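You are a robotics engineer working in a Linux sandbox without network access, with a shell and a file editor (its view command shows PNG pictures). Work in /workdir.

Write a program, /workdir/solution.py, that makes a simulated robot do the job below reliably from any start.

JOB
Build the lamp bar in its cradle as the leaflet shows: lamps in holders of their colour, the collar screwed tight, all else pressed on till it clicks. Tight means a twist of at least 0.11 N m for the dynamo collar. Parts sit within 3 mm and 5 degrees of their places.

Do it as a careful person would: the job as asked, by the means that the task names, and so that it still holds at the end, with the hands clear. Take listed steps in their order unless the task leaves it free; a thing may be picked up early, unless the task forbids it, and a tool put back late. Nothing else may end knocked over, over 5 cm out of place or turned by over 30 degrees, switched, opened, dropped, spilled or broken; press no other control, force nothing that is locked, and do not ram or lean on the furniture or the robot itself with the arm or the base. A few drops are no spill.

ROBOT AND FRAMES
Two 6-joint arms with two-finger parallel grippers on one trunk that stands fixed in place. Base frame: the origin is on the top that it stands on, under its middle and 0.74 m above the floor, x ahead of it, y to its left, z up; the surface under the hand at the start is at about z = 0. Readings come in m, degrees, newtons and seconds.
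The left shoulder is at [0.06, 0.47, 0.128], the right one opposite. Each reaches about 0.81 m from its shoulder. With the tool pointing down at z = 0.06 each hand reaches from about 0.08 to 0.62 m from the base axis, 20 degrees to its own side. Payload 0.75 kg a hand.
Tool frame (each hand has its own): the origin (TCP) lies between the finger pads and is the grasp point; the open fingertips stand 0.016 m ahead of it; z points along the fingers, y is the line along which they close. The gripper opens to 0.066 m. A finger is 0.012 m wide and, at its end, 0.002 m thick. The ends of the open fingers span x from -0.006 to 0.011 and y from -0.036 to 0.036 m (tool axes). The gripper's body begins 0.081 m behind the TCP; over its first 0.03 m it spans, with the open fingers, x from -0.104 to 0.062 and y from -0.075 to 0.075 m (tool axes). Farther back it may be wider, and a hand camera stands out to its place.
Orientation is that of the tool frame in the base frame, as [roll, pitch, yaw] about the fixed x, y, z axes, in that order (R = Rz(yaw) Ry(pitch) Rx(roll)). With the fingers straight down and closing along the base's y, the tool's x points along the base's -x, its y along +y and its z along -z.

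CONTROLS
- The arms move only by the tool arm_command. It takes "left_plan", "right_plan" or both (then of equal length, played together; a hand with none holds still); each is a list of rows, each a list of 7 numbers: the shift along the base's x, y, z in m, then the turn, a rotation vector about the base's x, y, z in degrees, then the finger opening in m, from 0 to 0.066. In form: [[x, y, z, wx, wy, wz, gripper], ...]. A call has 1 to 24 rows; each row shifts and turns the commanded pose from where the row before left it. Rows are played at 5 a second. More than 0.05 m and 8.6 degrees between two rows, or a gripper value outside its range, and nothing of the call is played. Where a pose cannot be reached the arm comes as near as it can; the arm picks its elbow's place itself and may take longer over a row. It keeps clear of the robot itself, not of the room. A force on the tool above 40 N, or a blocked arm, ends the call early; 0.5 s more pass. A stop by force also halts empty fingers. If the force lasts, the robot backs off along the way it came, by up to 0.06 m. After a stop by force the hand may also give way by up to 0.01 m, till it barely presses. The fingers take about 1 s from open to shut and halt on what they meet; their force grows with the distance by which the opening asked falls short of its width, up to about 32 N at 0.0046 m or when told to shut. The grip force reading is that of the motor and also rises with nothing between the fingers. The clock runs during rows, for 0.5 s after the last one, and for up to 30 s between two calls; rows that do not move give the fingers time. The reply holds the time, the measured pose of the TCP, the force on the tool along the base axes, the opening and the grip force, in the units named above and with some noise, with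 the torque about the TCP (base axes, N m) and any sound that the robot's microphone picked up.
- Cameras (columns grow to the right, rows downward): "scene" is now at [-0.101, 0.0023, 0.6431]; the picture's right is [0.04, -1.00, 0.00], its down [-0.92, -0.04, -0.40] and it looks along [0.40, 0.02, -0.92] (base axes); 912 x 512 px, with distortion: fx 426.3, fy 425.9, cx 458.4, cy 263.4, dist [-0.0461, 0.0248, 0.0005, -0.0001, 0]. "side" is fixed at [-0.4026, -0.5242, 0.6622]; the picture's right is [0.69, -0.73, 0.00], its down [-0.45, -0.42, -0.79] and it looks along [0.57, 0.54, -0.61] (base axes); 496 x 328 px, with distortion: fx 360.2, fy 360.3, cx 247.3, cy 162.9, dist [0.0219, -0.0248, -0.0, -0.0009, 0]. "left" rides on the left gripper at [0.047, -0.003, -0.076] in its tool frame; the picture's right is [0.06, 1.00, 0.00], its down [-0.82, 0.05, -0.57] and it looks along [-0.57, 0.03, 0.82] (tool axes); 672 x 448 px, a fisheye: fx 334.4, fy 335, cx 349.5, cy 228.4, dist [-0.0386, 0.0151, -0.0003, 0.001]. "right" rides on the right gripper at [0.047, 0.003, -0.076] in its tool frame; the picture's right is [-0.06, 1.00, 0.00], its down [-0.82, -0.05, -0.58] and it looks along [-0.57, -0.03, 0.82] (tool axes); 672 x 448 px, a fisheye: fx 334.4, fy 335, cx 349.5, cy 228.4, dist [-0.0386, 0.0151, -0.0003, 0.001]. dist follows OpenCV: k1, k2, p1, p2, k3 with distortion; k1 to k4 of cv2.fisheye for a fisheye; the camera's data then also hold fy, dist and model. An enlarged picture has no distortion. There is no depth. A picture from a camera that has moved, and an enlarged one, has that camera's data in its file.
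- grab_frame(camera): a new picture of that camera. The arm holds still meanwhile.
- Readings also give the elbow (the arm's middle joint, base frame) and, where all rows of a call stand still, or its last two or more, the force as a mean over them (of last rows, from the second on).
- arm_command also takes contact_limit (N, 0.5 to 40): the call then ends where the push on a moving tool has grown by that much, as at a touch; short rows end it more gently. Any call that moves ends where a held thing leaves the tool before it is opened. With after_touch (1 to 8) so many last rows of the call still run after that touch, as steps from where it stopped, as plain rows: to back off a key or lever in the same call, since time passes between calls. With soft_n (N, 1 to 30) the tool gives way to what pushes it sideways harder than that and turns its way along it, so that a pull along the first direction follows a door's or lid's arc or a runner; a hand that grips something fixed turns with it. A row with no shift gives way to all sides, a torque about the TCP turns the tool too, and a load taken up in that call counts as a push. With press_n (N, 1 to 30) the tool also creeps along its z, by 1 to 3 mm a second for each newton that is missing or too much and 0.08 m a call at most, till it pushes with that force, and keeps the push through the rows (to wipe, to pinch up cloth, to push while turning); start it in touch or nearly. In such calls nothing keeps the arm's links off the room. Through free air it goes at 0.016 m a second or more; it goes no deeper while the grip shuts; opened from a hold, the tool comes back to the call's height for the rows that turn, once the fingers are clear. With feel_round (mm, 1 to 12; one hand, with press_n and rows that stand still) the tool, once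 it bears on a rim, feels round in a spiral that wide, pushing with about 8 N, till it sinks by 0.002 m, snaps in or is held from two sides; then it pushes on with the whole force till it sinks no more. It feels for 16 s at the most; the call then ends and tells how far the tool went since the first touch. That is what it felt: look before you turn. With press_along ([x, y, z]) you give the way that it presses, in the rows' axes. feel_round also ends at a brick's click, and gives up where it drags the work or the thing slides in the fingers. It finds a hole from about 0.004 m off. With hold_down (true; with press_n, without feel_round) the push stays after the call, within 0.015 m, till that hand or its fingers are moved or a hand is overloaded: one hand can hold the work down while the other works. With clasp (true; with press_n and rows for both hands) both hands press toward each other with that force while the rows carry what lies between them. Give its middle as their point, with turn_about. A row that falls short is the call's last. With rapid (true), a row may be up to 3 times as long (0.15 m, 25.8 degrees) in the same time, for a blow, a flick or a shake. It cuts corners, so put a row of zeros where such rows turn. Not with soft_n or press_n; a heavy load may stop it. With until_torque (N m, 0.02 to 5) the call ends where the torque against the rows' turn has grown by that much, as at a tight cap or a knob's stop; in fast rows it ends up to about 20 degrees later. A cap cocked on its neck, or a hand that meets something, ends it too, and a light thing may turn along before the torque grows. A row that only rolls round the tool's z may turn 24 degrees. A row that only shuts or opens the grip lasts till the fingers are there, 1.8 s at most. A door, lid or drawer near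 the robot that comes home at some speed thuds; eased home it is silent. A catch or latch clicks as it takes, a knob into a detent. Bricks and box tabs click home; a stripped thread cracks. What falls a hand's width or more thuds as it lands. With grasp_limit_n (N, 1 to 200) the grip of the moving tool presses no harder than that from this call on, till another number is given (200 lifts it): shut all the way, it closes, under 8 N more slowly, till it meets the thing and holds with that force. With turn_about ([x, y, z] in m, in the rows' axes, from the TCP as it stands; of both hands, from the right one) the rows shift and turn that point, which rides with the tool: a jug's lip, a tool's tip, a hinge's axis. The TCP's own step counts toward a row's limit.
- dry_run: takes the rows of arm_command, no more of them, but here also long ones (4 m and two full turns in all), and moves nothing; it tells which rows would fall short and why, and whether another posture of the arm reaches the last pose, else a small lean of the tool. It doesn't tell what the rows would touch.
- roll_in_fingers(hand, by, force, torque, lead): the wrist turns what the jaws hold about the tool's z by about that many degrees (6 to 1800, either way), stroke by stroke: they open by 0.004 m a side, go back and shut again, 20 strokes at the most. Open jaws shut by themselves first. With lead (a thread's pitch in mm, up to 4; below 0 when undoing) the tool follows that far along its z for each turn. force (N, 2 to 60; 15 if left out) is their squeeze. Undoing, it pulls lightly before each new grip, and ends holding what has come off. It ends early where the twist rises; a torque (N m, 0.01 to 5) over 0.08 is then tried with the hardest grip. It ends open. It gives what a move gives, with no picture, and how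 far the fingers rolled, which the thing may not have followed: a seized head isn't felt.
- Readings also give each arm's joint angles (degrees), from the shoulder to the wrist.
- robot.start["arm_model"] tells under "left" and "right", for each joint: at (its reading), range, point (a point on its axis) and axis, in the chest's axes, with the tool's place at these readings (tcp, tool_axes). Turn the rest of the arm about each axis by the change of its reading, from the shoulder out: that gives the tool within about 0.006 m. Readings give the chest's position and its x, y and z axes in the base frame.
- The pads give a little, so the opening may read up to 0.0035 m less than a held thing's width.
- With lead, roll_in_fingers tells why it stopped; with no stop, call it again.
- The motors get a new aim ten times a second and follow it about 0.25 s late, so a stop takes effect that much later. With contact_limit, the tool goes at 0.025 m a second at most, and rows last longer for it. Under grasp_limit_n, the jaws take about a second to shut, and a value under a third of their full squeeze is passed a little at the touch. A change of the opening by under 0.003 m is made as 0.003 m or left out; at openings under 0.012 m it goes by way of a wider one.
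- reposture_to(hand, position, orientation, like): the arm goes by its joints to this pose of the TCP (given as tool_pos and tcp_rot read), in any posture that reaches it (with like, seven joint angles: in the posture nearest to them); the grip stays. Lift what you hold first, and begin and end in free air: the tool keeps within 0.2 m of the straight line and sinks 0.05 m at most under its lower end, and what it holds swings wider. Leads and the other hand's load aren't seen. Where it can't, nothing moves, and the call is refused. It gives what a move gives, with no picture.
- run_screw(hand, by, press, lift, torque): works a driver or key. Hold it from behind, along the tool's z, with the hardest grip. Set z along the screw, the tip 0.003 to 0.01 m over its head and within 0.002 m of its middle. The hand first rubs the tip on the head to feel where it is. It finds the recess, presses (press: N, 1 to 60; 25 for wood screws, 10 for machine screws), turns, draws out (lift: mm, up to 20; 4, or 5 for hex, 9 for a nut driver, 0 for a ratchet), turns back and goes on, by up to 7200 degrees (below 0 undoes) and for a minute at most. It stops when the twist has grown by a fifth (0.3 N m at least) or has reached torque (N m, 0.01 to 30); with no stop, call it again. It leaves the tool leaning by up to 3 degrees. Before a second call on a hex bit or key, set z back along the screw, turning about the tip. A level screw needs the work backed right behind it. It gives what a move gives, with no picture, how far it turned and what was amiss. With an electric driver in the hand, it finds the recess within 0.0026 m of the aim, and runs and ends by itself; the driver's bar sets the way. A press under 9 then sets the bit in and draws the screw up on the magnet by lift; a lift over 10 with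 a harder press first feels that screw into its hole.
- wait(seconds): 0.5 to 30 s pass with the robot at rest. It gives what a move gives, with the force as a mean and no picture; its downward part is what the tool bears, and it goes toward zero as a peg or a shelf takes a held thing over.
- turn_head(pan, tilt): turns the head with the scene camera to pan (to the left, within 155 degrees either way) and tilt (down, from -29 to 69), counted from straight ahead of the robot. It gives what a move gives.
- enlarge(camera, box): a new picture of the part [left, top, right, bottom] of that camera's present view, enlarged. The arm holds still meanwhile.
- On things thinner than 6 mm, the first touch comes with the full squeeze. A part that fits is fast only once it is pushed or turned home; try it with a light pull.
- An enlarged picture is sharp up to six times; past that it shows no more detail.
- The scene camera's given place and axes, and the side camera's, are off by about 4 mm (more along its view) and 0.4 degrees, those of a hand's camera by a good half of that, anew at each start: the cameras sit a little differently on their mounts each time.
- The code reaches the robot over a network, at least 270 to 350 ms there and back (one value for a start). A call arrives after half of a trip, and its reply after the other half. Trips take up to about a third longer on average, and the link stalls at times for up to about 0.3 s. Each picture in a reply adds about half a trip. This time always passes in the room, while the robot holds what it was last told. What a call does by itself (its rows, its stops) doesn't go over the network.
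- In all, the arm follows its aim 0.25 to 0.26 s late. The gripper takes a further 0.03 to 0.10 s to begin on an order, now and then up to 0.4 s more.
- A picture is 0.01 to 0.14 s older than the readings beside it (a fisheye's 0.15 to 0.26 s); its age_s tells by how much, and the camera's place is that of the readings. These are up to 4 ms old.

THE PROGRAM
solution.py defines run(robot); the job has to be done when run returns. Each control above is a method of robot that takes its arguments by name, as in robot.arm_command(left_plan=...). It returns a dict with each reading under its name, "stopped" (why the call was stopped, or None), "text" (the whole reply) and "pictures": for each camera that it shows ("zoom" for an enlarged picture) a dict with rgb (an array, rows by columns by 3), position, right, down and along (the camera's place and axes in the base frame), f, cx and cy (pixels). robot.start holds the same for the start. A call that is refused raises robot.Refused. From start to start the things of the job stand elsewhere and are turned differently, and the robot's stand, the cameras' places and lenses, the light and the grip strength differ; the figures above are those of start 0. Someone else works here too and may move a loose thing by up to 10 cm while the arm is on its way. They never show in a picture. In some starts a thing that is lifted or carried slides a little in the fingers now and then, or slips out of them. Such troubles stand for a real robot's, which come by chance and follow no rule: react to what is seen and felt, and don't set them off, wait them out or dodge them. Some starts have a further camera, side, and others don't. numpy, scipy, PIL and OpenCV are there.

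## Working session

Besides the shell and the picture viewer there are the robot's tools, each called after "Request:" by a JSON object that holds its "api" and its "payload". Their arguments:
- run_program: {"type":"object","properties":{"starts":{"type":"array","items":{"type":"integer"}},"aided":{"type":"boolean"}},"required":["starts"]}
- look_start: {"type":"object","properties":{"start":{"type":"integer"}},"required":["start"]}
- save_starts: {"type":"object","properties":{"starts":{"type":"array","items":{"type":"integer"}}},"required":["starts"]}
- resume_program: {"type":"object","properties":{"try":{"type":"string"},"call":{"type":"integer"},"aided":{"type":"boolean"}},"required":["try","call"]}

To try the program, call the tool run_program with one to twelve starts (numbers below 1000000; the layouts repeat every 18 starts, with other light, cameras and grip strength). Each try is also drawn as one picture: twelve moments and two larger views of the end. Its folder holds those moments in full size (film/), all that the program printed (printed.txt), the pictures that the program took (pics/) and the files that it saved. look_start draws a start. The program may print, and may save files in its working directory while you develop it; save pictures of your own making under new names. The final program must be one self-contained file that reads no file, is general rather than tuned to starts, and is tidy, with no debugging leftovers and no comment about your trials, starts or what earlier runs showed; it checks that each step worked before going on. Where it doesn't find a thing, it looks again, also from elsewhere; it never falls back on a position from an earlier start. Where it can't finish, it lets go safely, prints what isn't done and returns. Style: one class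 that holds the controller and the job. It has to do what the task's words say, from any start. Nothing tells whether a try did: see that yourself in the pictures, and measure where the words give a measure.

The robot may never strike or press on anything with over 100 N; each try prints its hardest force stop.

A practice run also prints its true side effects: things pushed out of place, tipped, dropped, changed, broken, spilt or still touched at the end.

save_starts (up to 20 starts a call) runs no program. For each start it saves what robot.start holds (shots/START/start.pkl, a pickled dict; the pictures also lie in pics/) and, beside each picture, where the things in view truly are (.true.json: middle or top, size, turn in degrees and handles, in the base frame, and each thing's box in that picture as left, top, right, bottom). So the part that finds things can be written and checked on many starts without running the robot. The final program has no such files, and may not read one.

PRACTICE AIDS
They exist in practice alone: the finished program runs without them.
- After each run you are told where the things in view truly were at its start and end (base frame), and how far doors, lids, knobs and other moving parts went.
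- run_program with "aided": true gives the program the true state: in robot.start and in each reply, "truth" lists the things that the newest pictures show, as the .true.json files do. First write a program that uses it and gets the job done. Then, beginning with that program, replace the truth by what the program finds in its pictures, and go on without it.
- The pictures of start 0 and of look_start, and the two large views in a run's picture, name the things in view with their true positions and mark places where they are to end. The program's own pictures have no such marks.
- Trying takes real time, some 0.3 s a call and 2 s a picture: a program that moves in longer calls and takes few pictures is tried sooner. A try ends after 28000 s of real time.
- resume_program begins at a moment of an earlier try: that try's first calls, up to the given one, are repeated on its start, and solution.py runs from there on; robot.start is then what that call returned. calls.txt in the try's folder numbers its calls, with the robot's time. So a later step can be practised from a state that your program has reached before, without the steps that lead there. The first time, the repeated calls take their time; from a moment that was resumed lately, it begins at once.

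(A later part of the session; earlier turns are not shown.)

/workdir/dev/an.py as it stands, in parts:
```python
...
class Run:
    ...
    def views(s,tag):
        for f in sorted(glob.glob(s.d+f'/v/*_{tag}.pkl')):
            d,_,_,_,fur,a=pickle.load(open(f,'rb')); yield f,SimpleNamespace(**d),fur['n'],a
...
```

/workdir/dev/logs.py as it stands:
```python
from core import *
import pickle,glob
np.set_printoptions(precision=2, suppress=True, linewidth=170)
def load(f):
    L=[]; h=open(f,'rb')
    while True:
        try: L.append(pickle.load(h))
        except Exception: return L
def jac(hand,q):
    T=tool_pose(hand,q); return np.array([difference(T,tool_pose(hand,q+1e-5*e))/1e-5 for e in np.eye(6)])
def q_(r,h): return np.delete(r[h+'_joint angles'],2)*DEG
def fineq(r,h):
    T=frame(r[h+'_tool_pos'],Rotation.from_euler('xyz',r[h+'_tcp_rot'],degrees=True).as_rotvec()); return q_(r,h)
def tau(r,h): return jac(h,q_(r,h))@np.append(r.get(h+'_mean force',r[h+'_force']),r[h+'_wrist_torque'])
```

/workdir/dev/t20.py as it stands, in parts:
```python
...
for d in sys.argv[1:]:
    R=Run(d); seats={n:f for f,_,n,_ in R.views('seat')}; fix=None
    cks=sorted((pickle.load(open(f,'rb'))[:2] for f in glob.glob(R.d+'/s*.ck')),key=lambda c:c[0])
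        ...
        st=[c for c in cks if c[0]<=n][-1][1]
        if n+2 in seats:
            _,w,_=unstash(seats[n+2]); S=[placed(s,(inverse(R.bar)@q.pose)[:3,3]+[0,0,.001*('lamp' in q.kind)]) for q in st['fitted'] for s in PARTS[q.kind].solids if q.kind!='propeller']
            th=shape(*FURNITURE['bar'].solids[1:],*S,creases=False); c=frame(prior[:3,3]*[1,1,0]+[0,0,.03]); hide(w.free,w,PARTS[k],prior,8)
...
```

```bash
cd /workdir/dev; sed -i 's/n+2 in seats/n+3 in seats or n+2 in seats/g; s/seats\[n+2\]/seats.get(n+2) or seats[n+3]/; s/fix=None/fix=np.zeros(3)/' t20.py; python - <<'E'
import sys; sys.path.insert(0,'/workdir/dev')
from an import *
R=Run('031_start1'); print([n for _,_,n,_ in R.views('hold')][:5],[n for _,_,n,_ in R.views('seat')][:5])
E
sed -i 's/n+3 in seats or n+2 in seats/n+1 in seats/g; s/seats.get(n+2) or seats\[n+3\]/seats[n+1]/' t20.py
export OMP_NUM_THREADS=1 OPENBLAS_NUM_THREADS=1; (timeout 570 python t20.py 031_start1 > /tmp/o1 2>&1 &  timeout 570 python t20.py 031_start0 031_start4 > /tmp/o2 2>&1; wait); cat /tmp/o1 /tmp/o2 | tr -s ' '
```

```text
[73, 95, 147, 166, 187] [74, 96, 167, 188, 233]
019 dynamo v12 prior [-0.6 0.2 1.2] kept [-0.5 0.2 0.7] 0.41 wide [-6.8 0.8 -1.9] 0.51 tilt 1/14/1 seat [-1.7 -0. -0.5] 0.61
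023 collar v25 prior [-1.3 1.4 0.7] kept [-1.2 1.6 -0.5] 0.51 wide [-1.2 1.6 -0.5] 0.58 tilt 0/0/0 seat [-0.1 0.4 -1.2] 0.51
030 blinke v84 prior [-1.7 0.4 0.8] kept [-0.3 0.5 -0.1] 0.55 wide [ 1.7 0.5 -1.2] 0.55 tilt 0/9/0 seat [-0.2 -0.3 0.8] 0.58
034 red la v86 prior [-0.5 0.2 0.6] kept [0.1 0.5 0.8] 0.50 wide [-1. 0.5 0.6] 0.49 tilt 1/3/1 seat [ 0.4 -0.4 0.1] 0.50
041 green v16 prior [-2.5 0.2 1. ] kept [-2.8 0.3 -0.2] 0.52 wide [-3. 0.4 -0.2] 0.65 tilt 0/1/0 W seat [-1.1 0.1 -0.3] 0.40
045 yellow v12 prior [-2.1 0.1 -0.9] kept [-2.9 0.6 -1.1] 0.54 wide [-3.1 0.6 -1.1] 0.50 tilt 1/2/0 seat [-0.8 -0.2 -0.2] 0.43
052 yellow v13 prior [-1. 1.2 0.9] kept [-1.7 1.4 -0.2] 0.67 wide [-4.3 1.6 1.8] 0.43 tilt 1/13/2 
054 yellow v12 prior [-3.6 1.8 1.2] kept [-3.9 2. 1.4] 0.30 wide [-3.2 2. -0.3] 0.63 tilt 0/12/12 W seat [-1.6 -0.7 -0.8] 0.44
057 yellow v 9 prior [-3. 1. 0.2] kept [-2.9 1.2 1.4] 0.22 wide [-2.3 1.3 -0.7] 0.45 tilt 0/15/12 W 
059 yellow v 3 prior [-3.6 0.1 1.7] kept [-3.6 0.7 1.7] 0.26 wide [ 1.9 0.7 -1.6] 0.57 tilt 0/22/12 W 
061 yellow v13 prior [-3.1 1.4 1.7] kept [-3.3 1.5 1.4] 0.29 wide [-2.9 1.5 -0.2] 0.72 tilt 1/11/11 W 
063 yellow v12 prior [-6.2 1. 1.6] kept [-5.5 1.2 2. ] 0.35 wide [-3.4 1. -0.3] 0.67 tilt 1/16/15 W 
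065 yellow v36 prior [-16.3 1. 4.4] kept [-16.8 1.2 3.9] 0.30 wide [-12.1 1.1 4.9] 0.36 tilt 1/21/23 
067 yellow v51 prior [-16.2 0.9 4. ] kept [-16.5 1.1 3.6] 0.19 wide [-16.8 1.3 4.7] 0.42 tilt 0/16/23 W 
069 yellow v 5 prior [-16.5 0.9 4.2] kept [-16.3 1.1 4. ] 0.24 wide [-11.2 1.2 -0. ] 0.61 tilt 1/31/23 W 
073 yellow v13 prior [-2.4 0.8 1.1] kept [-3. 0.9 -0.2] 0.71 wide [-8. 1.1 1.1] 0.43 tilt 1/7/1 
075 yellow v28 prior [-8.1 1.5 3.6] kept [-7.1 1.5 3.2] 0.34 wide [-8. 1.5 0.1] 0.42 tilt 1/26/15 seat [ 0.7 2.2 -1.7] 0.41
078 yellow v13 prior [-8.6 1.9 4.8] kept [-8.4 1.8 3.6] 0.28 wide [-6.9 2.8 15.5] 0.69 tilt 1/16/16 W 
080 yellow v26 prior [-8.6 1.1 17.6] kept [-9.2 1.1 18.4] 0.08 wide [-1.2 1. 5.1] 0.50 tilt 1/10/44 W 
082 yellow v23 prior [-6.2 1. 3.2] kept [-6.1 0.9 2.5] 0.10 wide [-1.4 1. 4.7] 0.55 tilt 0/7/42 W 
084 yellow v17 prior [-4.5 1.6 8.4] kept [-4.4 1.4 7.8] 0.11 wide [-0.7 1.3 3.3] 0.54 tilt 0/14/43 W 
086 yellow v23 prior [-4.7 1.5 9.2] kept [-5. 1.5 7.8] 0.14 wide [-0.3 1.1 4.7] 0.61 tilt 0/9/44 W 
088 yellow v21 prior [-2.6 2.2 6.1] kept [-2.4 1.6 5.5] 0.30 wide [-0.3 1.5 3.9] 0.54 tilt 0/11/47 W 
090 yellow v27 prior [9.3 0.8 8.5] kept [9.2 0.7 8.4] 0.11 wide [3.1 1. 6.7] 0.18 tilt 0/8/92 
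105 yellow v57 prior [10.1 1. -0.1] kept [10.4 0.7 0.2] 0.08 wide [4.1 1.6 4.9] 0.23 tilt 1/28/88 W 
109 yellow v31 prior [-2. -0.3 0.6] kept [-2.1 -0.2 0.5] 0.52 wide [-2.4 -0.2 0.5] 0.62 tilt 1/1/2 seat [-0.3 1. -0.9] 0.50
113 green v30 prior [ 0.5 -0.1 -0.3] kept [-1.2 0.3 -0.3] 0.39 wide [-2.5 0.4 -0.4] 0.66 tilt 1/0/1 W seat [ 1.1 0. -1. ] 0.41
117 red la v18 prior [-0.8 -0.6 1.3] kept [-1.3 -0.2 1.4] 0.46 wide [ 0.6 -0. 2.5] 0.43 tilt 1/10/1 seat [ 0.5 -0.6 0.5] 0.17
121 lens v90 prior [-3.1 -1. -0.6] kept [-1.8 -0.6 -0.1] 0.32 wide [-5.2 -0.1 -0.9] 0.38 tilt 2/16/1 seat [ 1.6 -0.3 0.2] 0.44
124 lens v89 prior [-3.7 -1.4 0.1] kept [-2.7 -1.2 -0.1] 0.29 wide [-4.1 -1.5 -0.7] 0.37 tilt 1/9/5 
126 lens v100 prior [-3.8 -0.5 0. ] kept [-1.5 0.1 -0.1] 0.16 wide [-3.6 -0.5 -0.8] 0.49 tilt 0/11/13 W 
128 lens v100 prior [-3.4 -0.9 2.2] kept [-3.6 -0.8 1.2] 0.18 wide [-3.1 -0.6 -0.7] 0.51 tilt 1/11/13 W 
130 lens v108 prior [-3.9 -0.7 1.2] kept [-3.5 -0.8 -0.1] 0.21 wide [-3. -0.1 -0.9] 0.36 tilt 0/19/21 W 
132 lens v108 prior [-2.9 -0.5 1. ] kept [-1.9 -0.1 -0.1] 0.10 wide [-1.7 -0.3 -0.5] 0.40 tilt 0/19/21 W 
134 lens v109 prior [-4.9 -1.2 1.9] kept [-2.2 -1. 1.4] 0.38 wide [-2. -0.8 1.3] 0.42 tilt 3/4/5 
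136 lens v119 prior [-6. -0.4 -0.4] kept [-7. -0.7 -0. ] 0.21 wide [ 4.2 -0.2 2.4] 0.42 tilt 1/12/18 W 
141 lens v90 prior [-0.8 -1. -1.2] kept [ 1.2 -0.5 -0.9] 0.31 wide [ 1.3 -0.5 -1. ] 0.44 tilt 2/4/1 W seat [-0.7 2.3 1.3] 0.26
145 lens v87 prior [-5.3 -1.3 0. ] kept [-1.1 -0.8 0.4] 0.35 wide [ 2. -0.8 -0.2] 0.49 tilt 1/1/0 W seat [-1.1 -0.9 0.4] 0.35
148 lens v88 prior [-5.7 -1.2 0.2] kept [-2.4 -0.7 -0. ] 0.30 wide [ 1.3 -0.9 -0.4] 0.40 tilt 1/0/5 
150 lens v102 prior [-5.6 -1.8 1.9] kept [-4.6 -1.5 1.7] 0.22 wide [-0.4 -1. -0.5] 0.38 tilt 1/13/13 W 
153 lens v 8 prior [ 0.3 0.5 -0.6] kept [-2. 0.9 -0.8] 0.22 wide [-4. 0.9 -0.7] 0.30 tilt 1/2/1 seat [-0.8 -0.5 -0.2] 0.52
157 lens v30 prior [-6. -0.1 2.4] kept [-5. 0.1 0.8] 0.49 wide [-12.4 0.2 0.5] 0.29 tilt 2/16/1 seat [-0.2 1.6 -1.7] 0.43
164 lens v87 prior [-6.6 0.6 0.4] kept [-1.5 0.7 -0.3] 0.29 wide [1.7 0.8 0.1] 0.40 tilt 1/4/0 seat [-1.2 -0.2 1.4] 0.48
171 lens v86 prior [-1.4 0.1 0. ] kept [ 1. 0.3 -0.2] 0.27 wide [ 0.6 0.4 -0.4] 0.34 tilt 1/5/1 seat [-1.8 0.6 1.1] 0.33
022 dynamo v93 prior [-2.5 0.5 1.9] kept [-2.9 0.6 1.6] 0.39 wide [-2.9 0.6 1.6] 0.45 tilt 1/1/7 seat [-1.3 0.1 -0.8] 0.47
026 collar v25 prior [-2. 0.6 -0.6] kept [-1.4 0.9 -0. ] 0.53 wide [-1.3 0.9 -0. ] 0.55 tilt 1/0/1 seat [-1. -0.4 -2. ] 0.59
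030 blinke v99 prior [-0.6 1.3 2. ] kept [-0.6 1.3 2. ] 0.00 wide [-11.8 2.3 -6.1] 0.29 tilt 1/15/1 W 
032 blinke v68 prior [-0.4 1.7 -2. ] kept [-0.4 1.7 -2. ] 0.00 wide [ 0.8 1.8 -8.2] 0.33 tilt 0/16/1 W 
034 blinke v84 prior [-0.9 0.5 -7.1] kept [-1. 0.5 -7.5] 0.02 wide [4. 0.6 2.1] 0.55 tilt 0/22/23 W 
039 blinke v25 prior [ 0.3 0. -0.2] kept [0.7 0.2 0.1] 0.50 wide [1.8 0.2 0.1] 0.63 tilt 1/2/1 W seat [-0.3 -0.3 -1.2] 0.45
043 red la v71 prior [ 4. -0.9 1.6] kept [ 3.4 -0.7 0.8] 0.33 wide [ 3.1 -0.6 0.8] 0.45 tilt 1/1/1 W seat [-2.6 -1.5 -0.4] 0.48
046 red la v70 prior [4. 0.6 0. ] kept [3.8 0.2 0.4] 0.40 wide [3.7 0.2 0.5] 0.46 tilt 1/1/1 
052 green v16 prior [-4.3 -1.2 -1.2] kept [-3.3 -0.9 -0.3] 0.51 wide [-8.2 -1.3 0.8] 0.37 tilt 0/5/1 seat [-0.9 1.8 -0.5] 0.37
059 yellow v17 prior [-1.9 -0.5 1. ] kept [-1.8 -0.2 0.3] 0.59 wide [-5.7 -0.3 0.1] 0.66 tilt 0/3/0 seat [-1.7 1. 0.6] 0.42
064 yellow v75 prior [-4.4 -0.5 -0.1] kept [-3.7 -0.3 0.6] 0.27 wide [ 2.6 -0.1 1.3] 0.45 tilt 1/9/12 W seat [-1.6 -0.6 -0.9] 0.52
067 yellow v85 prior [-4.4 -0.1 -1.4] kept [-4.6 -0.3 0.1] 0.31 wide [ 2.8 -0.2 0.7] 0.39 tilt 0/10/12 
069 yellow v86 prior [-4.7 -0.7 0.4] kept [-3.9 -0.6 0.2] 0.31 wide [-1.8 -0.7 0.5] 0.36 tilt 0/3/13 
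071 yellow v85 prior [ 3.1 -0. -0.5] kept [ 4.3 -0.3 0.5] 0.32 wide [2.9 0.1 0.3] 0.36 tilt 0/12/14 
073 yellow v85 prior [ 3.8 -0.3 -0.2] kept [ 5.4 -0.6 1.1] 0.35 wide [ 3.6 -0. 0.8] 0.34 tilt 0/12/14 
075 yellow v86 prior [3.3 0.1 0.1] kept [ 2.9 -0.4 0.8] 0.29 wide [-4.6 -0.5 -0.2] 0.34 tilt 0/3/14 
025 dynamo v81 prior [-1.2 0.3 -0.6] kept [-1.7 0.3 -0.7] 0.50 wide [-4.7 0.6 0.2] 0.41 tilt 1/3/2 seat [-0.6 -1.7 -1.3] 0.70
029 collar v28 prior [-0.2 1.6 -1.4] kept [ 0.1 1.7 -1. ] 0.48 wide [ 0.4 1.7 -1. ] 0.48 tilt 1/1/1 seat [-0. -1.8 -0.1] 0.52
036 blinke v99 prior [-0.8 0.3 0.4] kept [-0.8 0.3 0.4] 0.00 wide [-4.6 0.4 -9.4] 0.49 tilt 1/16/1 W seat [-0.7 -0.6 -1. ] 0.58
047 red la v77 prior [-0.4 -0.4 1.6] kept [ 1.5 -0.2 1.3] 0.61 wide [ 1.4 -0.2 1.3] 0.60 tilt 1/1/1 seat [-0.8 -0. -1.2] 0.55
051 green v86 prior [-0.3 -0.4 0.1] kept [ 0.7 -0.5 0.9] 0.30 wide [ 3.7 -0.5 0.5] 0.34 tilt 2/4/1 seat [-1.1 0.6 0.5] 0.34
054 green v86 prior [ 0.2 -0.4 -3.2] kept [ 0.1 -0.7 -3.2] 0.05 wide [-2.9 -1.1 3.5] 0.24 tilt 0/2/8 W 
056 green v75 prior [ 1.2 -0.6 -1.8] kept [ 0.9 -0.1 -0.8] 0.14 wide [ 2.5 -0.5 0.1] 0.42 tilt 0/14/21 W 
058 green v89 prior [ 1.2 -0.6 -1.7] kept [ 0.5 -0.5 -1.7] 0.22 wide [ 0.3 -0.7 0.6] 0.24 tilt 0/34/36 
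060 green v89 prior [ 0.6 -0.2 -1.4] kept [-0.2 -0.3 -1.1] 0.20 wide [ 3.5 -0.2 -3.2] 0.31 tilt 0/5/57 
062 green v121 prior [ 1.8 -0.7 -4.3] kept [ 1.5 -0.7 -5. ] 0.06 wide [ 1.1 -0.1 0.6] 0.30 tilt 1/30/25 W 
064 green v91 prior [ 1.6 -0.8 -0.8] kept [ 2.1 -0.5 -0.7] 0.16 wide [ 6.3 -0.7 -0.1] 0.27 tilt 0/12/24 
066 green v93 prior [ 2. -1. -0.4] kept [ 2.2 -0.8 -0.9] 0.08 wide [ 2.9 -1.3 -0.6] 0.22 tilt 0/2/24 W 
073 green v13 prior [ 4.6 0. -1.1] kept [ 3.4 0.3 -1. ] 0.59 wide [ 3.4 0.6 -2.1] 0.49 tilt 2/38/1 seat [-0.3 -0.7 1.2] 0.38
077 yellow v86 prior [1.8 1.1 0.4] kept [ 2.1 1.2 -0.1] 0.52 wide [ 1.9 1.4 -0.2] 0.47 tilt 1/2/2 
079 yellow v85 prior [ 0.5 -0.6 0.3] kept [-2.1 -0. 0.8] 0.34 wide [ 0.6 -0. 1.3] 0.52 tilt 0/6/6 W seat [1.3 1. 0.7] 0.44
086 yellow v72 prior [-3. 0.1 1.5] kept [-1.1 0.4 1.9] 0.54 wide [-4.1 0.1 0.6] 0.32 tilt 1/17/1 seat [-1.2 -0.9 -1.1] 0.42
089 yellow v72 prior [-2.5 -0.1 0.5] kept [-0.8 -0.1 0.7] 0.39 wide [-0.1 -0. 0.7] 0.41 tilt 0/0/1 
091 yellow v72 prior [-2.1 -0.8 1.9] kept [-0.3 -0.4 0.7] 0.42 wide [ 3.8 -0.1 0.2] 0.42 tilt 0/2/1 
094 green v17 prior [-2.4 -0.8 0. ] kept [-1.9 -0.7 -0.4] 0.56 wide [-3.2 -0.6 -3.1] 0.55 tilt 1/23/1 seat [-1.2 0.5 -0.9] 0.42
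```

```bash
cd /workdir; ls dev; wc -l dev/p*.py
```

```text
__pycache__
an.py
ba.py
bars.pkl
base.py
build.sh
cal0.pkl
core.py
ev.py
exp.py
fake.py
kfit.py
lay0.pkl
lay1.pkl
lay10.pkl
lay11.pkl
lay12.pkl
lay13.pkl
lay14.pkl
lay15.pkl
lay16.pkl
lay17.pkl
lay2.pkl
lay3.pkl
lay4.pkl
lay5.pkl
lay6.pkl
lay7.pkl
lay8.pkl
lay9.pkl
logs.py
p1_geo.py
p2_shapes.py
p3_vision.py
p4_control.py
p5_seeing.py
p6_plan.py
p7_job.py
plot.py
prof.py
t1.py
t10.py
t11.py
t12.py
t13.py
t14.py
t15.py
t16.py
t17.py
t18.py
t19.py
t2.py
t20.py
t3.py
t4.py
t5.py
t6.py
t7.py
t8.py
t9.py
  209 dev/p1_geo.py
  183 dev/p2_shapes.py
  279 dev/p3_vision.py
  231 dev/p4_control.py
  341 dev/p5_seeing.py
  174 dev/p6_plan.py
  370 dev/p7_job.py
   11 dev/plot.py
   45 dev/prof.py
 1843 total
```

```bash
cd /workdir/dev; cat p1_geo.py p2_shapes.py
```

```text
"""Builds the lamp bar in its cradle, step by step as the leaflet shows.

The cameras and both arms are first calibrated on the cradle and the racks. Parts are found by
colour and located by fitting their outlines. A lying part is picked with the hand leaning one
way and set upright by leaning the other way; where that cannot be done from where it lies, it
is first laid down somewhere better. Lengths are in metres and angles in radians, except in the
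tables of shapes, which are in millimetres.
"""
from contextlib import suppress
from dataclasses import dataclass
from functools import lru_cache
from itertools import product, takewhile
from types import SimpleNamespace

import cv2
import numpy as np
from scipy.optimize import least_squares
from scipy.spatial import ConvexHull
from scipy.spatial.transform import Rotation

MM, DEG = 1e-3, np.pi / 180
EX, EY, EZ = np.eye(3)

# ---------------------------------------------------------------- geometry


def frame(position=(0, 0, 0), turn=(0, 0, 0)):
    """Poses (4 x 4) from positions and rotation vectors; both may be arrays of them."""
    position, turn = np.broadcast_arrays(np.asarray(position, float), np.asarray(turn, float))
    pose = np.zeros(position.shape[:-1] + (4, 4))
    pose[..., :3, :3] = Rotation.from_rotvec(np.array(turn.reshape(-1, 3))).as_matrix().reshape(turn.shape + (3,))
    pose[..., :3, 3] = position
    pose[..., 3, 3] = 1
    return pose


def turned(axis, angle):
    return frame(turn=np.multiply.outer(angle, axis))


def nudge(steps):
    """Poses from six numbers each: a shift and a rotation vector."""
    return frame(steps[..., :3], steps[..., 3:6])


def shifted(pose, shift):
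    return frame(shift) @ pose


def inverse(pose):
    return np.linalg.inv(pose)


def carry(pose, points):
    """Points (n x 3) moved by one pose or by each of an array of poses."""
    return points @ np.swapaxes(pose[..., :3, :3], -1, -2) + pose[..., None, :3, 3]


def difference(start, end):
    """The shift and the rotation vector, in base axes, that lead from one pose to another."""
    turn = Rotation.from_matrix(end[..., :3, :3] @ np.swapaxes(start[..., :3, :3], -1, -2))
    return np.concatenate([end[..., :3, 3] - start[..., :3, 3], turn.as_rotvec()], -1)


def moved(pose, steps):
    """The pose shifted and turned about its own origin, in base axes."""
    return frame(pose[:3, 3] + steps[..., :3], steps[..., 3:6]) @ frame(-pose[:3, 3]) @ pose


def aligned(pose, other):
    """The pose brought to the other's origin and axis with no turn about that axis."""
    return moved(pose, np.append(other[:3, 3] - pose[:3, 3], np.cross(pose[:3, 2], other[:3, 2])))


def norm(vectors):
    return np.linalg.norm(vectors, axis=-1)


def unit(vectors):
    return vectors / (norm(vectors)[..., None] + 1e-12)


def dot(a, b):
    return (a * b).sum(-1)


def circle(count):
    angles = np.arange(count) * 2 * np.pi / count
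    return np.stack([np.cos(angles), np.sin(angles), 0 * angles], -1)


def ramp(value, low, high):
    return np.clip((value - low) / (high - low), 0, 1)


def leaning(position, heading, lean, roll):
    """A tool pose with the hand leaning toward a heading; at no roll its camera is on that side."""
    return frame(position) @ turned(EZ, heading) @ turned(EY, lean) @ turned(EX, np.pi) @ turned(EZ, roll)


def above(tool, height):
    """Tool poses raised as steeply as can be with neither finger moving toward what lies between them."""
    closing = tool[..., :3, 1]
    return shifted(tool, height * unit(EZ - closing * closing[..., 2:]))


def bearing(vector):
    return np.arctan2(vector[..., 1], vector[..., 0])


# ---------------------------------------------------------------- the arms

SIDE = {"left": -1, "right": 1}
SHOULDER = {"left": np.array([0.06, 0.47, 0.128]), "right": np.array([0.06, -0.47, 0.128])}
UPPER_ARM, UPPER_BEND, FOREARM, HAND_LENGTH = 0.3059, np.arctan(0.2), 0.3, 0.2
JOINT_RANGE = np.array([[-175, 175], [-104, 70], [2, 178], [-175, 175], [-105, 126], [-175, 175]]) * DEG
FLANGE = turned(EY, 90 * DEG)
STIFFNESS = np.array([80, 265, 227, 52, 87, 30.0])
FULLY_OPEN, FINGERTIP = 0.066, 0.016


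def arm_links(hand, joints):
    """Elbow, wrist and tool pose for joint angles (... x 6)."""
    side, q = SIDE[hand], np.moveaxis(joints, -1, 0)
    waist = shifted(turned(EZ, side * q[0]), SHOULDER[hand])
    elbow = waist @ turned(EY, q[1] + UPPER_BEND) @ frame(UPPER_ARM * EZ)
    wrist = elbow @ turned(EY, q[2] - UPPER_BEND - np.pi / 2) @ frame(FOREARM * EX)
    tool = wrist @ turned(EX, side * q[3]) @ turned(EY, q[4]) @ turned(EX, side * q[5])
    return elbow[..., :3, 3], wrist[..., :3, 3], tool @ FLANGE @ frame(HAND_LENGTH * EZ)


def tool_pose(hand, joints):
    return arm_links(hand, joints)[2]


def solve_arm(hand, tool):
    """Both sets of joint angles (... x 2 x 6) for tool poses; nan where out of reach."""
    side = SIDE[hand]
    wrist = tool[..., :3, 3] - HAND_LENGTH * tool[..., :3, 2] - SHOULDER[hand]
    out, up, span = norm(wrist[..., :2]), wrist[..., 2], norm(wrist)
    cosine = (UPPER_ARM ** 2 + span ** 2 - FOREARM ** 2) / (2 * UPPER_ARM * span)
    waist = np.arctan2(wrist[..., 1], wrist[..., 0])
    upper = np.arctan2(out, up) - np.arccos(np.clip(cosine, -1, 1))
    lower = np.arctan2(out - UPPER_ARM * np.sin(upper), up - UPPER_ARM * np.cos(upper))
    rest = np.swapaxes(turned(EZ, waist) @ turned(EY, lower - np.pi / 2), -1, -2)[..., :3, :3]
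    rest = rest @ tool[..., :3, :3] @ FLANGE[:3, :3].T
    joints = np.stack([np.stack([
        side * waist, upper - UPPER_BEND, lower - upper + UPPER_BEND,
        side * np.arctan2(flip * rest[..., 1, 0], -flip * rest[..., 2, 0]),
        flip * np.arccos(np.clip(rest[..., 0, 0], -1, 1)),
        side * np.arctan2(flip * rest[..., 0, 1], flip * rest[..., 0, 2])], -1) for flip in (1, -1)], -2)
    joints[cosine >= 1] = np.nan
    return joints


def joint_room(joints):
    """How far the nearest joint is from the end of its range (negative: beyond it or out of reach)."""
    room = np.minimum(joints - JOINT_RANGE[:, 0], JOINT_RANGE[:, 1] - joints).min(-1)
    return np.nan_to_num(room, nan=-1.0)


def joint_give(joints):
    """How far each joint sags under the arm's weight, and how far it sticks behind its aim."""
    upper = joints[1] + UPPER_BEND
    out = UPPER_ARM * np.sin(upper) + FOREARM * np.sin(joints[1] + joints[2])
    sag = np.array([0, 0.1 + 2.3 * out, 0.5, 0, 0, 0])
    stick = np.array([0.26, 0.15 + 1.2 * out, 0.52, 0.2, 0.15, 0.25])
    return sag * DEG, stick * DEG


def joint_loads(hand, joints, point, force):
    """The torques with which the joints (... x 6) push a point of the tool with a force."""
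    spots = carry(tool_pose(hand, joints[..., None, :] + 1e-4 * np.vstack([np.zeros(6), np.eye(6)])), point[None])
    return (spots[..., 1:, 0, :] - spots[..., :1, 0, :]) @ force / 1e-4


def hand_pieces(opening):
    """The gripper as convex pieces, each given by two cross sections (z, x from, x to, y from, y to)."""
    gap = opening / MM / 2
    pieces = [[(-81, -23, 23, -75, 75), (-112, -23, 23, -75, 75)],
              [(-112, -30, 30, -30, 30), (-215, -30, 30, -30, 30)],
              [(-68, 42, 56, -9, 9), (-88, 20, 63, -9, 9)],
              [(-95, -95, -50, -27, 27), (-128, -108, -25, -27, 27)],
              [(-128, -108, -25, -27, 27), (-148, -70, -25, -27, 27)]]
    finger = [(16, -5, 6, 0, 2), (-32, -21, 22, 5, 26), (-50, -27, 29, 7, 30), (-81, -23, 23, 9, 30)]
    for side in (1, -1):
        cuts = [(z, x0, x1, side * (gap + y0), side * (gap + y1)) for z, x0, x1, y0, y1 in finger]
        pieces += [list(pair) for pair in zip(cuts, cuts[1:])]
    return np.array(pieces) * MM


def piece_points(piece, spacing):
    """Points on the skin of one piece of the gripper."""
    points = []
    for share in np.linspace(0, 1, int(abs(piece[1, 0] - piece[0, 0]) / spacing) + 2):
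        z, x0, x1, y0, y1 = piece[0] + share * (piece[1] - piece[0])
        x, y = np.meshgrid(*[np.linspace(a, b, int(abs(b - a) / spacing) + 2) for a, b in ((x0, x1), (y0, y1))])
        skin = np.ones(x.shape, bool)
        skin[1:-1, 1:-1] = share in (0, 1)
        points.append(np.stack([x[skin], y[skin], np.full(skin.sum(), z)], -1))
    return np.vstack(points)


@lru_cache
def hand_points(opening):
    """Points all over the gripper, closer together at the fingertips."""
    return np.vstack([piece_points(piece, 4 * MM if piece[0, 0] > 0 else 12 * MM) for piece in hand_pieces(opening)])


# ---------------------------------------------------------------- shapes


def signed_gap(*beyond):
    """The distance to a solid (negative inside) from how far points lie beyond each pair of its faces."""
    return np.sqrt(sum(np.maximum(b, 0) ** 2 for b in beyond)) + np.minimum(np.max(beyond, 0), 0)


def lathe(colour, profile, x=0, y=0, weight=1.0):
    """A solid of revolution about z; the profile runs as (radius, z) from its bottom to its top."""
    profile, centre = np.array(profile, float) * MM, np.array([x, y, 0]) * MM
    steps = np.diff(profile, axis=0)
    normals = unit(np.stack([steps[:, 1], -steps[:, 0]], -1))
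    ring = circle(int(np.clip(profile[:, 0].max() / (0.35 * MM), 8, 32)))
    skin, sides, rims = [], [], []
    for start, step, normal in zip(profile, steps, normals):
        count = int(norm(step) / (1.5 * MM)) + 1
        for radius, z in start + np.outer((np.arange(count) + 0.5) / count, step):
            sides.append((radius, z, *normal))
            area = np.full((len(ring), 1), radius * norm(step) / count)
            skin.append(np.hstack([centre + radius * ring + z * EZ, normal[0] * ring + normal[1] * EZ, area]))
    for (radius, z), lower, upper in zip(profile[1:], normals, normals[1:]):
        rims.append(np.hstack([centre + radius * ring + z * EZ, np.cross(EZ, ring),
                               lower[0] * ring + lower[1] * EZ, upper[0] * ring + upper[1] * EZ]))
    heights = profile[1:-1, 1] + np.arange(len(profile) - 2) * 1e-9

    def gap(points):
        z = points[..., 2]
        out = np.hypot(points[..., 0] - centre[0], points[..., 1] - centre[1]) - np.interp(z, heights, profile[1:-1, 0])
        return signed_gap(out, np.maximum(profile[0, 1] - z, z - profile[-1, 1]))

    return SimpleNamespace(colour=colour, weight=weight, centre=centre, skin=np.vstack(skin), gap=gap,
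                           sides=np.array(sides), rims=np.vstack(rims))


def rod(colour, radius, bottom, top, **more):
    return lathe(colour, [(0, bottom), (radius, bottom), (radius, top), (0, top)], **more)


def block(colour, half_x, half_y, bottom, top, x=0, y=0, spacing=1.5, weight=1.0):
    half = np.array([half_x, half_y, (top - bottom) / 2]) * MM
    centre = np.array([x, y, (top + bottom) / 2]) * MM
    counts = (2 * half / (spacing * MM)).astype(int) + 1
    ticks = [np.outer((np.arange(n) + 0.5) / n * 2 - 1, axis) * half for n, axis in zip(counts, np.eye(3))]
    skin, rims = [], []
    for k in range(3):
        first, second = np.eye(3)[k - 1], np.eye(3)[k - 2]
        face = (ticks[k - 1][:, None] + ticks[k - 2]).reshape(-1, 3)
        for a in (1, -1):
            normal = a * np.eye(3)[k]
            skin.append(np.hstack([centre + face + normal * half, np.tile([*normal, MM ** 2], (len(face), 1))]))
            for b in (1, -1):
                faces = np.tile(np.concatenate([np.eye(3)[k], a * first, b * second]), (counts[k], 1))
                rims.append(np.hstack([centre + ticks[k] + (a * first + b * second) * half, faces]))
    return SimpleNamespace(colour=colour, weight=weight, centre=centre, skin=np.vstack(skin), sides=np.zeros((0, 4)),
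                           gap=lambda points: signed_gap(*np.moveaxis(abs(points - centre) - half, -1, 0)),
                           rims=np.vstack(rims))


def blade(heading):
    """One flat blade of the propeller."""
    along = np.linspace(12, 73, 24)
    half = np.interp(along, [8, 22, 42, 68, 75], [2, 7.5, 9, 6.5, 2])
    skin = [(r, s * w, 8, 0, 0, up, w * MM) for r, w in zip(along, half) for s in (-0.6, 0, 0.6) for up in (1, -1)]
    skin += [(r, s * w, 8, 0, s, 0, w * MM / 3) for r, w in zip(along, half + 1) for s in (-1, 1)]
    skin, pose, bounds = np.array(skin), turned(EZ, heading), block("pale", 33, 8, 5, 11, x=42, spacing=99)
    skin = np.hstack([carry(pose, skin[:, :3] * MM), carry(pose, skin[:, 3:6]), skin[:, 6:] * MM])
    return SimpleNamespace(colour="pale", weight=0.5, centre=np.zeros(3), skin=skin, sides=np.zeros((0, 4)),
                           gap=lambda points: bounds.gap(points @ pose[:3, :3]), rims=np.zeros((0, 12)))


def placed(solid, shift):
    """A copy of a solid, shifted."""
    copy = SimpleNamespace(**vars(solid))
    copy.centre, copy.gap = solid.centre + shift, lambda points: solid.gap(points - shift)
    copy.skin, copy.rims = solid.skin + np.pad(shift, (0, 4)), solid.rims + np.pad(shift, (0, 9))
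    return copy


def shape(*solids, creases=True):
    """Solids joined into one thing, with a sample of its skin to compare with the colours in a picture."""
    chance, spots = np.random.default_rng(0), []
    for solid in solids:
        covered = np.any([other.gap(solid.skin[:, :3] + 0.5 * MM * solid.skin[:, 3:6]) < 0
                          for other in solids if other is not solid], 0)
        share = solid.skin[:, 6] * np.where(covered, 1e-6, 1)
        count = int(30 + 130 * min(solid.weight, 1))
        picks = np.searchsorted(np.cumsum(share) / share.sum(), (np.arange(count) + chance.random(count)) / count)
        spots.append(solid.skin[picks, :6])
    skin = np.vstack([np.vstack([solid.skin[:, :3], solid.rims[:, :3]]) for solid in solids])
    hull = skin[ConvexHull(skin).vertices]
    return SimpleNamespace(solids=solids, spots=spots, creases=creases, hull=hull,
                           cloud=np.vstack([hull, np.vstack(spots)[:, :3]]),
                           middle=np.average(solids[0].skin[:, :3], 0, solids[0].skin[:, 6]),
                           gap=lambda points: np.min([solid.gap(points) for solid in solids], 0))


def outline(thing, eye):
    """Points and directions of the edges that show from an eye, all in the thing's own frame."""
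    points, tangents, trust = [], [], []
    for solid in thing.solids:
        spot, along, first, second = np.split(solid.rims, 4, axis=1)
        sharp = thing.creases & (dot(first, second) < 0.3)
        first, second = dot(first, eye - spot) > 0, dot(second, eye - spot) > 0
        shows = (first != second) | (first & second & sharp)
        points.append(spot[shows])
        tangents.append(along[shows])
        trust.append(np.where(first != second, 1, 0.5)[shows])
        radius, z, outward, upward = solid.sides[solid.sides[:, 2] > 0.05].T
        sight = eye - solid.centre
        cosine = (radius - upward * (sight[2] - z) / outward) / norm(sight[:2])
        shows = abs(cosine) < 1
        for side in (1, -1):
            angle = np.arctan2(sight[1], sight[0]) + side * np.arccos(cosine[shows])
            ray = np.stack([np.cos(angle), np.sin(angle), 0 * angle], -1)
            spot = solid.centre + radius[shows, None] * ray + z[shows, None] * EZ
            points.append(spot)
            tangents.append(unit(np.cross(outward[shows, None] * ray + upward[shows, None] * EZ, eye - spot)))
            trust.append(np.ones(len(spot)))
    points, tangents, trust = np.vstack(points), np.vstack(tangents), np.concatenate(trust)
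    way = points[:, None] + unit(eye - points)[:, None] * (np.geomspace(0.6, 60, 20) * MM)[:, None]
    shows = ~(thing.gap(way) < -0.2 * MM).any(1)
    return points[shows], tangents[shows], trust[shows]


BOARD_Z, HOLDER_Z, BOSS_Z = 22, 29.8, 32
HOLDERS = [(165, "red"), (125, "green"), (85, "yellow"), (-85, "yellow"), (-125, "green"), (-165, "red")]
FITTINGS = [rod(colour, 8.85, BOARD_Z, HOLDER_Z, y=y, weight=0.15) for y, colour in HOLDERS]
FITTINGS.append(rod("pale", 14.7, BOARD_Z, BOSS_Z, weight=0.15))
BOARD = block("board", 20.8, 185, 12, BOARD_Z, spacing=8)
FURNITURE = {
    "bar": shape(block("wood", 36.8, 199, 0, 7.8, spacing=14), BOARD, *FITTINGS,
                 *[block("wood", 5.5, 69.6, 7.8, 18.6, x=x, spacing=12) for x in (27.2, -27.2)],
                 *[block("wood", 15.2, 5.7, 7.8, 18.3, y=y, spacing=12) for y in (191.3, -191.3)], creases=False),
    "lamp rack": shape(block("wood", 50, 130, 0, 6, spacing=12), block("wood", 14, 126, 6, 18, x=-28, spacing=12),
                       *[rod("dark", 4.05, 17.9, 18, x=-28, y=42 * k - 105) for k in range(6)], creases=False),
    "plug rack": shape(block("wood", 35, 110, 0, 6, spacing=12), block("wood", 18, 45, 6, 16, y=60, spacing=12),
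                       creases=False)}
SOCKETS = shape(*FITTINGS)
LEAFLET, LEAFLET_LEAN = shape(block("pale", 1, 210, 0, 300, spacing=12), creases=False), turned(EY, 30 * DEG)
TABLE = np.array([(0.45, 0.6, 0), (0.45, -0.6, 0), (-0.31, -0.6, 0), (-0.31, 0.6, 0)])
TRUNK = shape(rod("dark", 54, 0, 45), block("dark", 33, 30, 45, 105, spacing=20),
              *[rod("dark", 28, z, z + 50, x=25 - 0.3 * z) for z in range(105, 500, 50)])
ARM_FOOT = shape(rod("dark", 113, 0, 22), rod("dark", 62, 22, 150), block("dark", 60, 55, 0, 80, x=-140, spacing=20))

PARTS = {
    "dynamo": shape(rod("metal", 12, 5, 30), rod("dark", 12, 0, 5, weight=0.25),
                    rod("brass", 4.5, 30, 34, weight=0.1), rod("metal", 2, 34, 62, weight=0.35),
                    *[rod("brass", 1.6, -8.5, 0, y=y, weight=0.1) for y in (6, -6)]),
    "collar": shape(lathe("orange", [(0, 0), (19.3, 0), (19.3, 41), (19, 43), (0, 43)]),
                    rod("dark", 6.2, 43, 43.05, weight=0.2), rod("dark", 14, -0.05, 0, weight=0.2)),
    "blinker": shape(block("blue", 6.65, 8.9, 0.1, 21.9),
                     *[rod("brass", 1.4, -4.7, 0, y=y, weight=0.15) for y in (4.5, -4.5)]),
    "lens": shape(lathe("glass", [(0, 8), (11.9, 8), (11.9, 26), (10, 30.5), (5.5, 33.5), (0, 34)]),
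                  rod("white", 12.3, 0, 8, weight=0.6)),
    "propeller": shape(rod("pale", 9, 0, 16), rod("dark", 2.6, 16, 16.05, weight=0.02),
                       *[blade(heading * DEG) for heading in (60, 180, 300)]),
    "cap": shape(lathe("red", [(0, 0), (9, 0), (9, 9), (7.95, 14.3), (6.3, 18), (3.5, 21.6), (0, 23.6)])),
    **{colour + " lamp": shape(lathe(colour, [(0, 0), (7.03, 0), (7.03, 13), (5.9, 16.55), (3, 18.7), (0, 18.9)]),
                               lathe("metal", [(0, -11), (2.4, -11), (3.25, -10), (3.25, 0), (0, 0)], weight=0.3))
       for colour in ("red", "green", "yellow")}}
KIT = {kind: 6 if kind == "lens" else 2 if "lamp" in kind else 1 for kind in PARTS}
# How each part may come to rest: its axis' angle from upright and its roll about that axis, in degrees,
# and what is taken off the merit of such a pose for being unlikely.
RESTS = {**dict.fromkeys(PARTS, [(90, 0, 0)]), "lens": [(90, 0, 0), (0, 0, -0.1)], "cap": [(91, 0, 0), (0, 0, -0.1)],
         "blinker": [(90, 0, 0), (90, 90, 0), (180, 0, -0.1)], "propeller": [(0, 0, 0)],
         "collar": [(0, 0, 0), (90, 0, -0.1), (180, 0, -0.1)]}
# Where along its axis each part may be pinched, and how wide it is there.
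PINCH = {**dict.fromkeys(PARTS, (0, 13, 14)), "dynamo": (0, 30, 24), "collar": (20, 43, 38), "blinker": (0, 21, 18),
         "lens": (8, 24, 23), "propeller": (9, 16, 18), "cap": (0, 11, 18)}
# The turns about its axis in which a part fits its place, where not every one does.
FITTING_TURNS = {"dynamo": (0, 180), "blinker": (0, 180), "propeller": (0, 120, 240)}
# The leaflet's steps: each part's place along the bar and the height at which it seats.
STEPS = [[("dynamo", 0, BOSS_Z)], [("collar", 0, 23.5)], [("blinker", -50, 22.5)],
         [(colour + " lamp", y, HOLDER_Z) for y, colour in HOLDERS], [("lens", y, 22) for y, _ in HOLDERS],
         [("propeller", 0, 70)], [("cap", 0, 86)]]
# How far above its seat a part first comes up against something.
ENTRY = {**dict.fromkeys(PARTS, 10), "dynamo": 8.5, "collar": 72, "blinker": 4.5, "lens": 27, "propeller": 25, "cap": 9}
# How far above its seat a part that has found its way in may still resist.
CATCH = {**dict.fromkeys(PARTS, 6.5), "dynamo": 6.5, "collar": 10, "blinker": 3.5, "lens": 4.5, "propeller": 21}
# Offsets at which a seat is tried, along the hand camera's line of sight and across it.
SEARCH = [(0, 0), (2.2, 0), (-2.2, 0), (4.4, 0), (-4.4, 0), (1, 1.8), (-1, -1.8)]
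```

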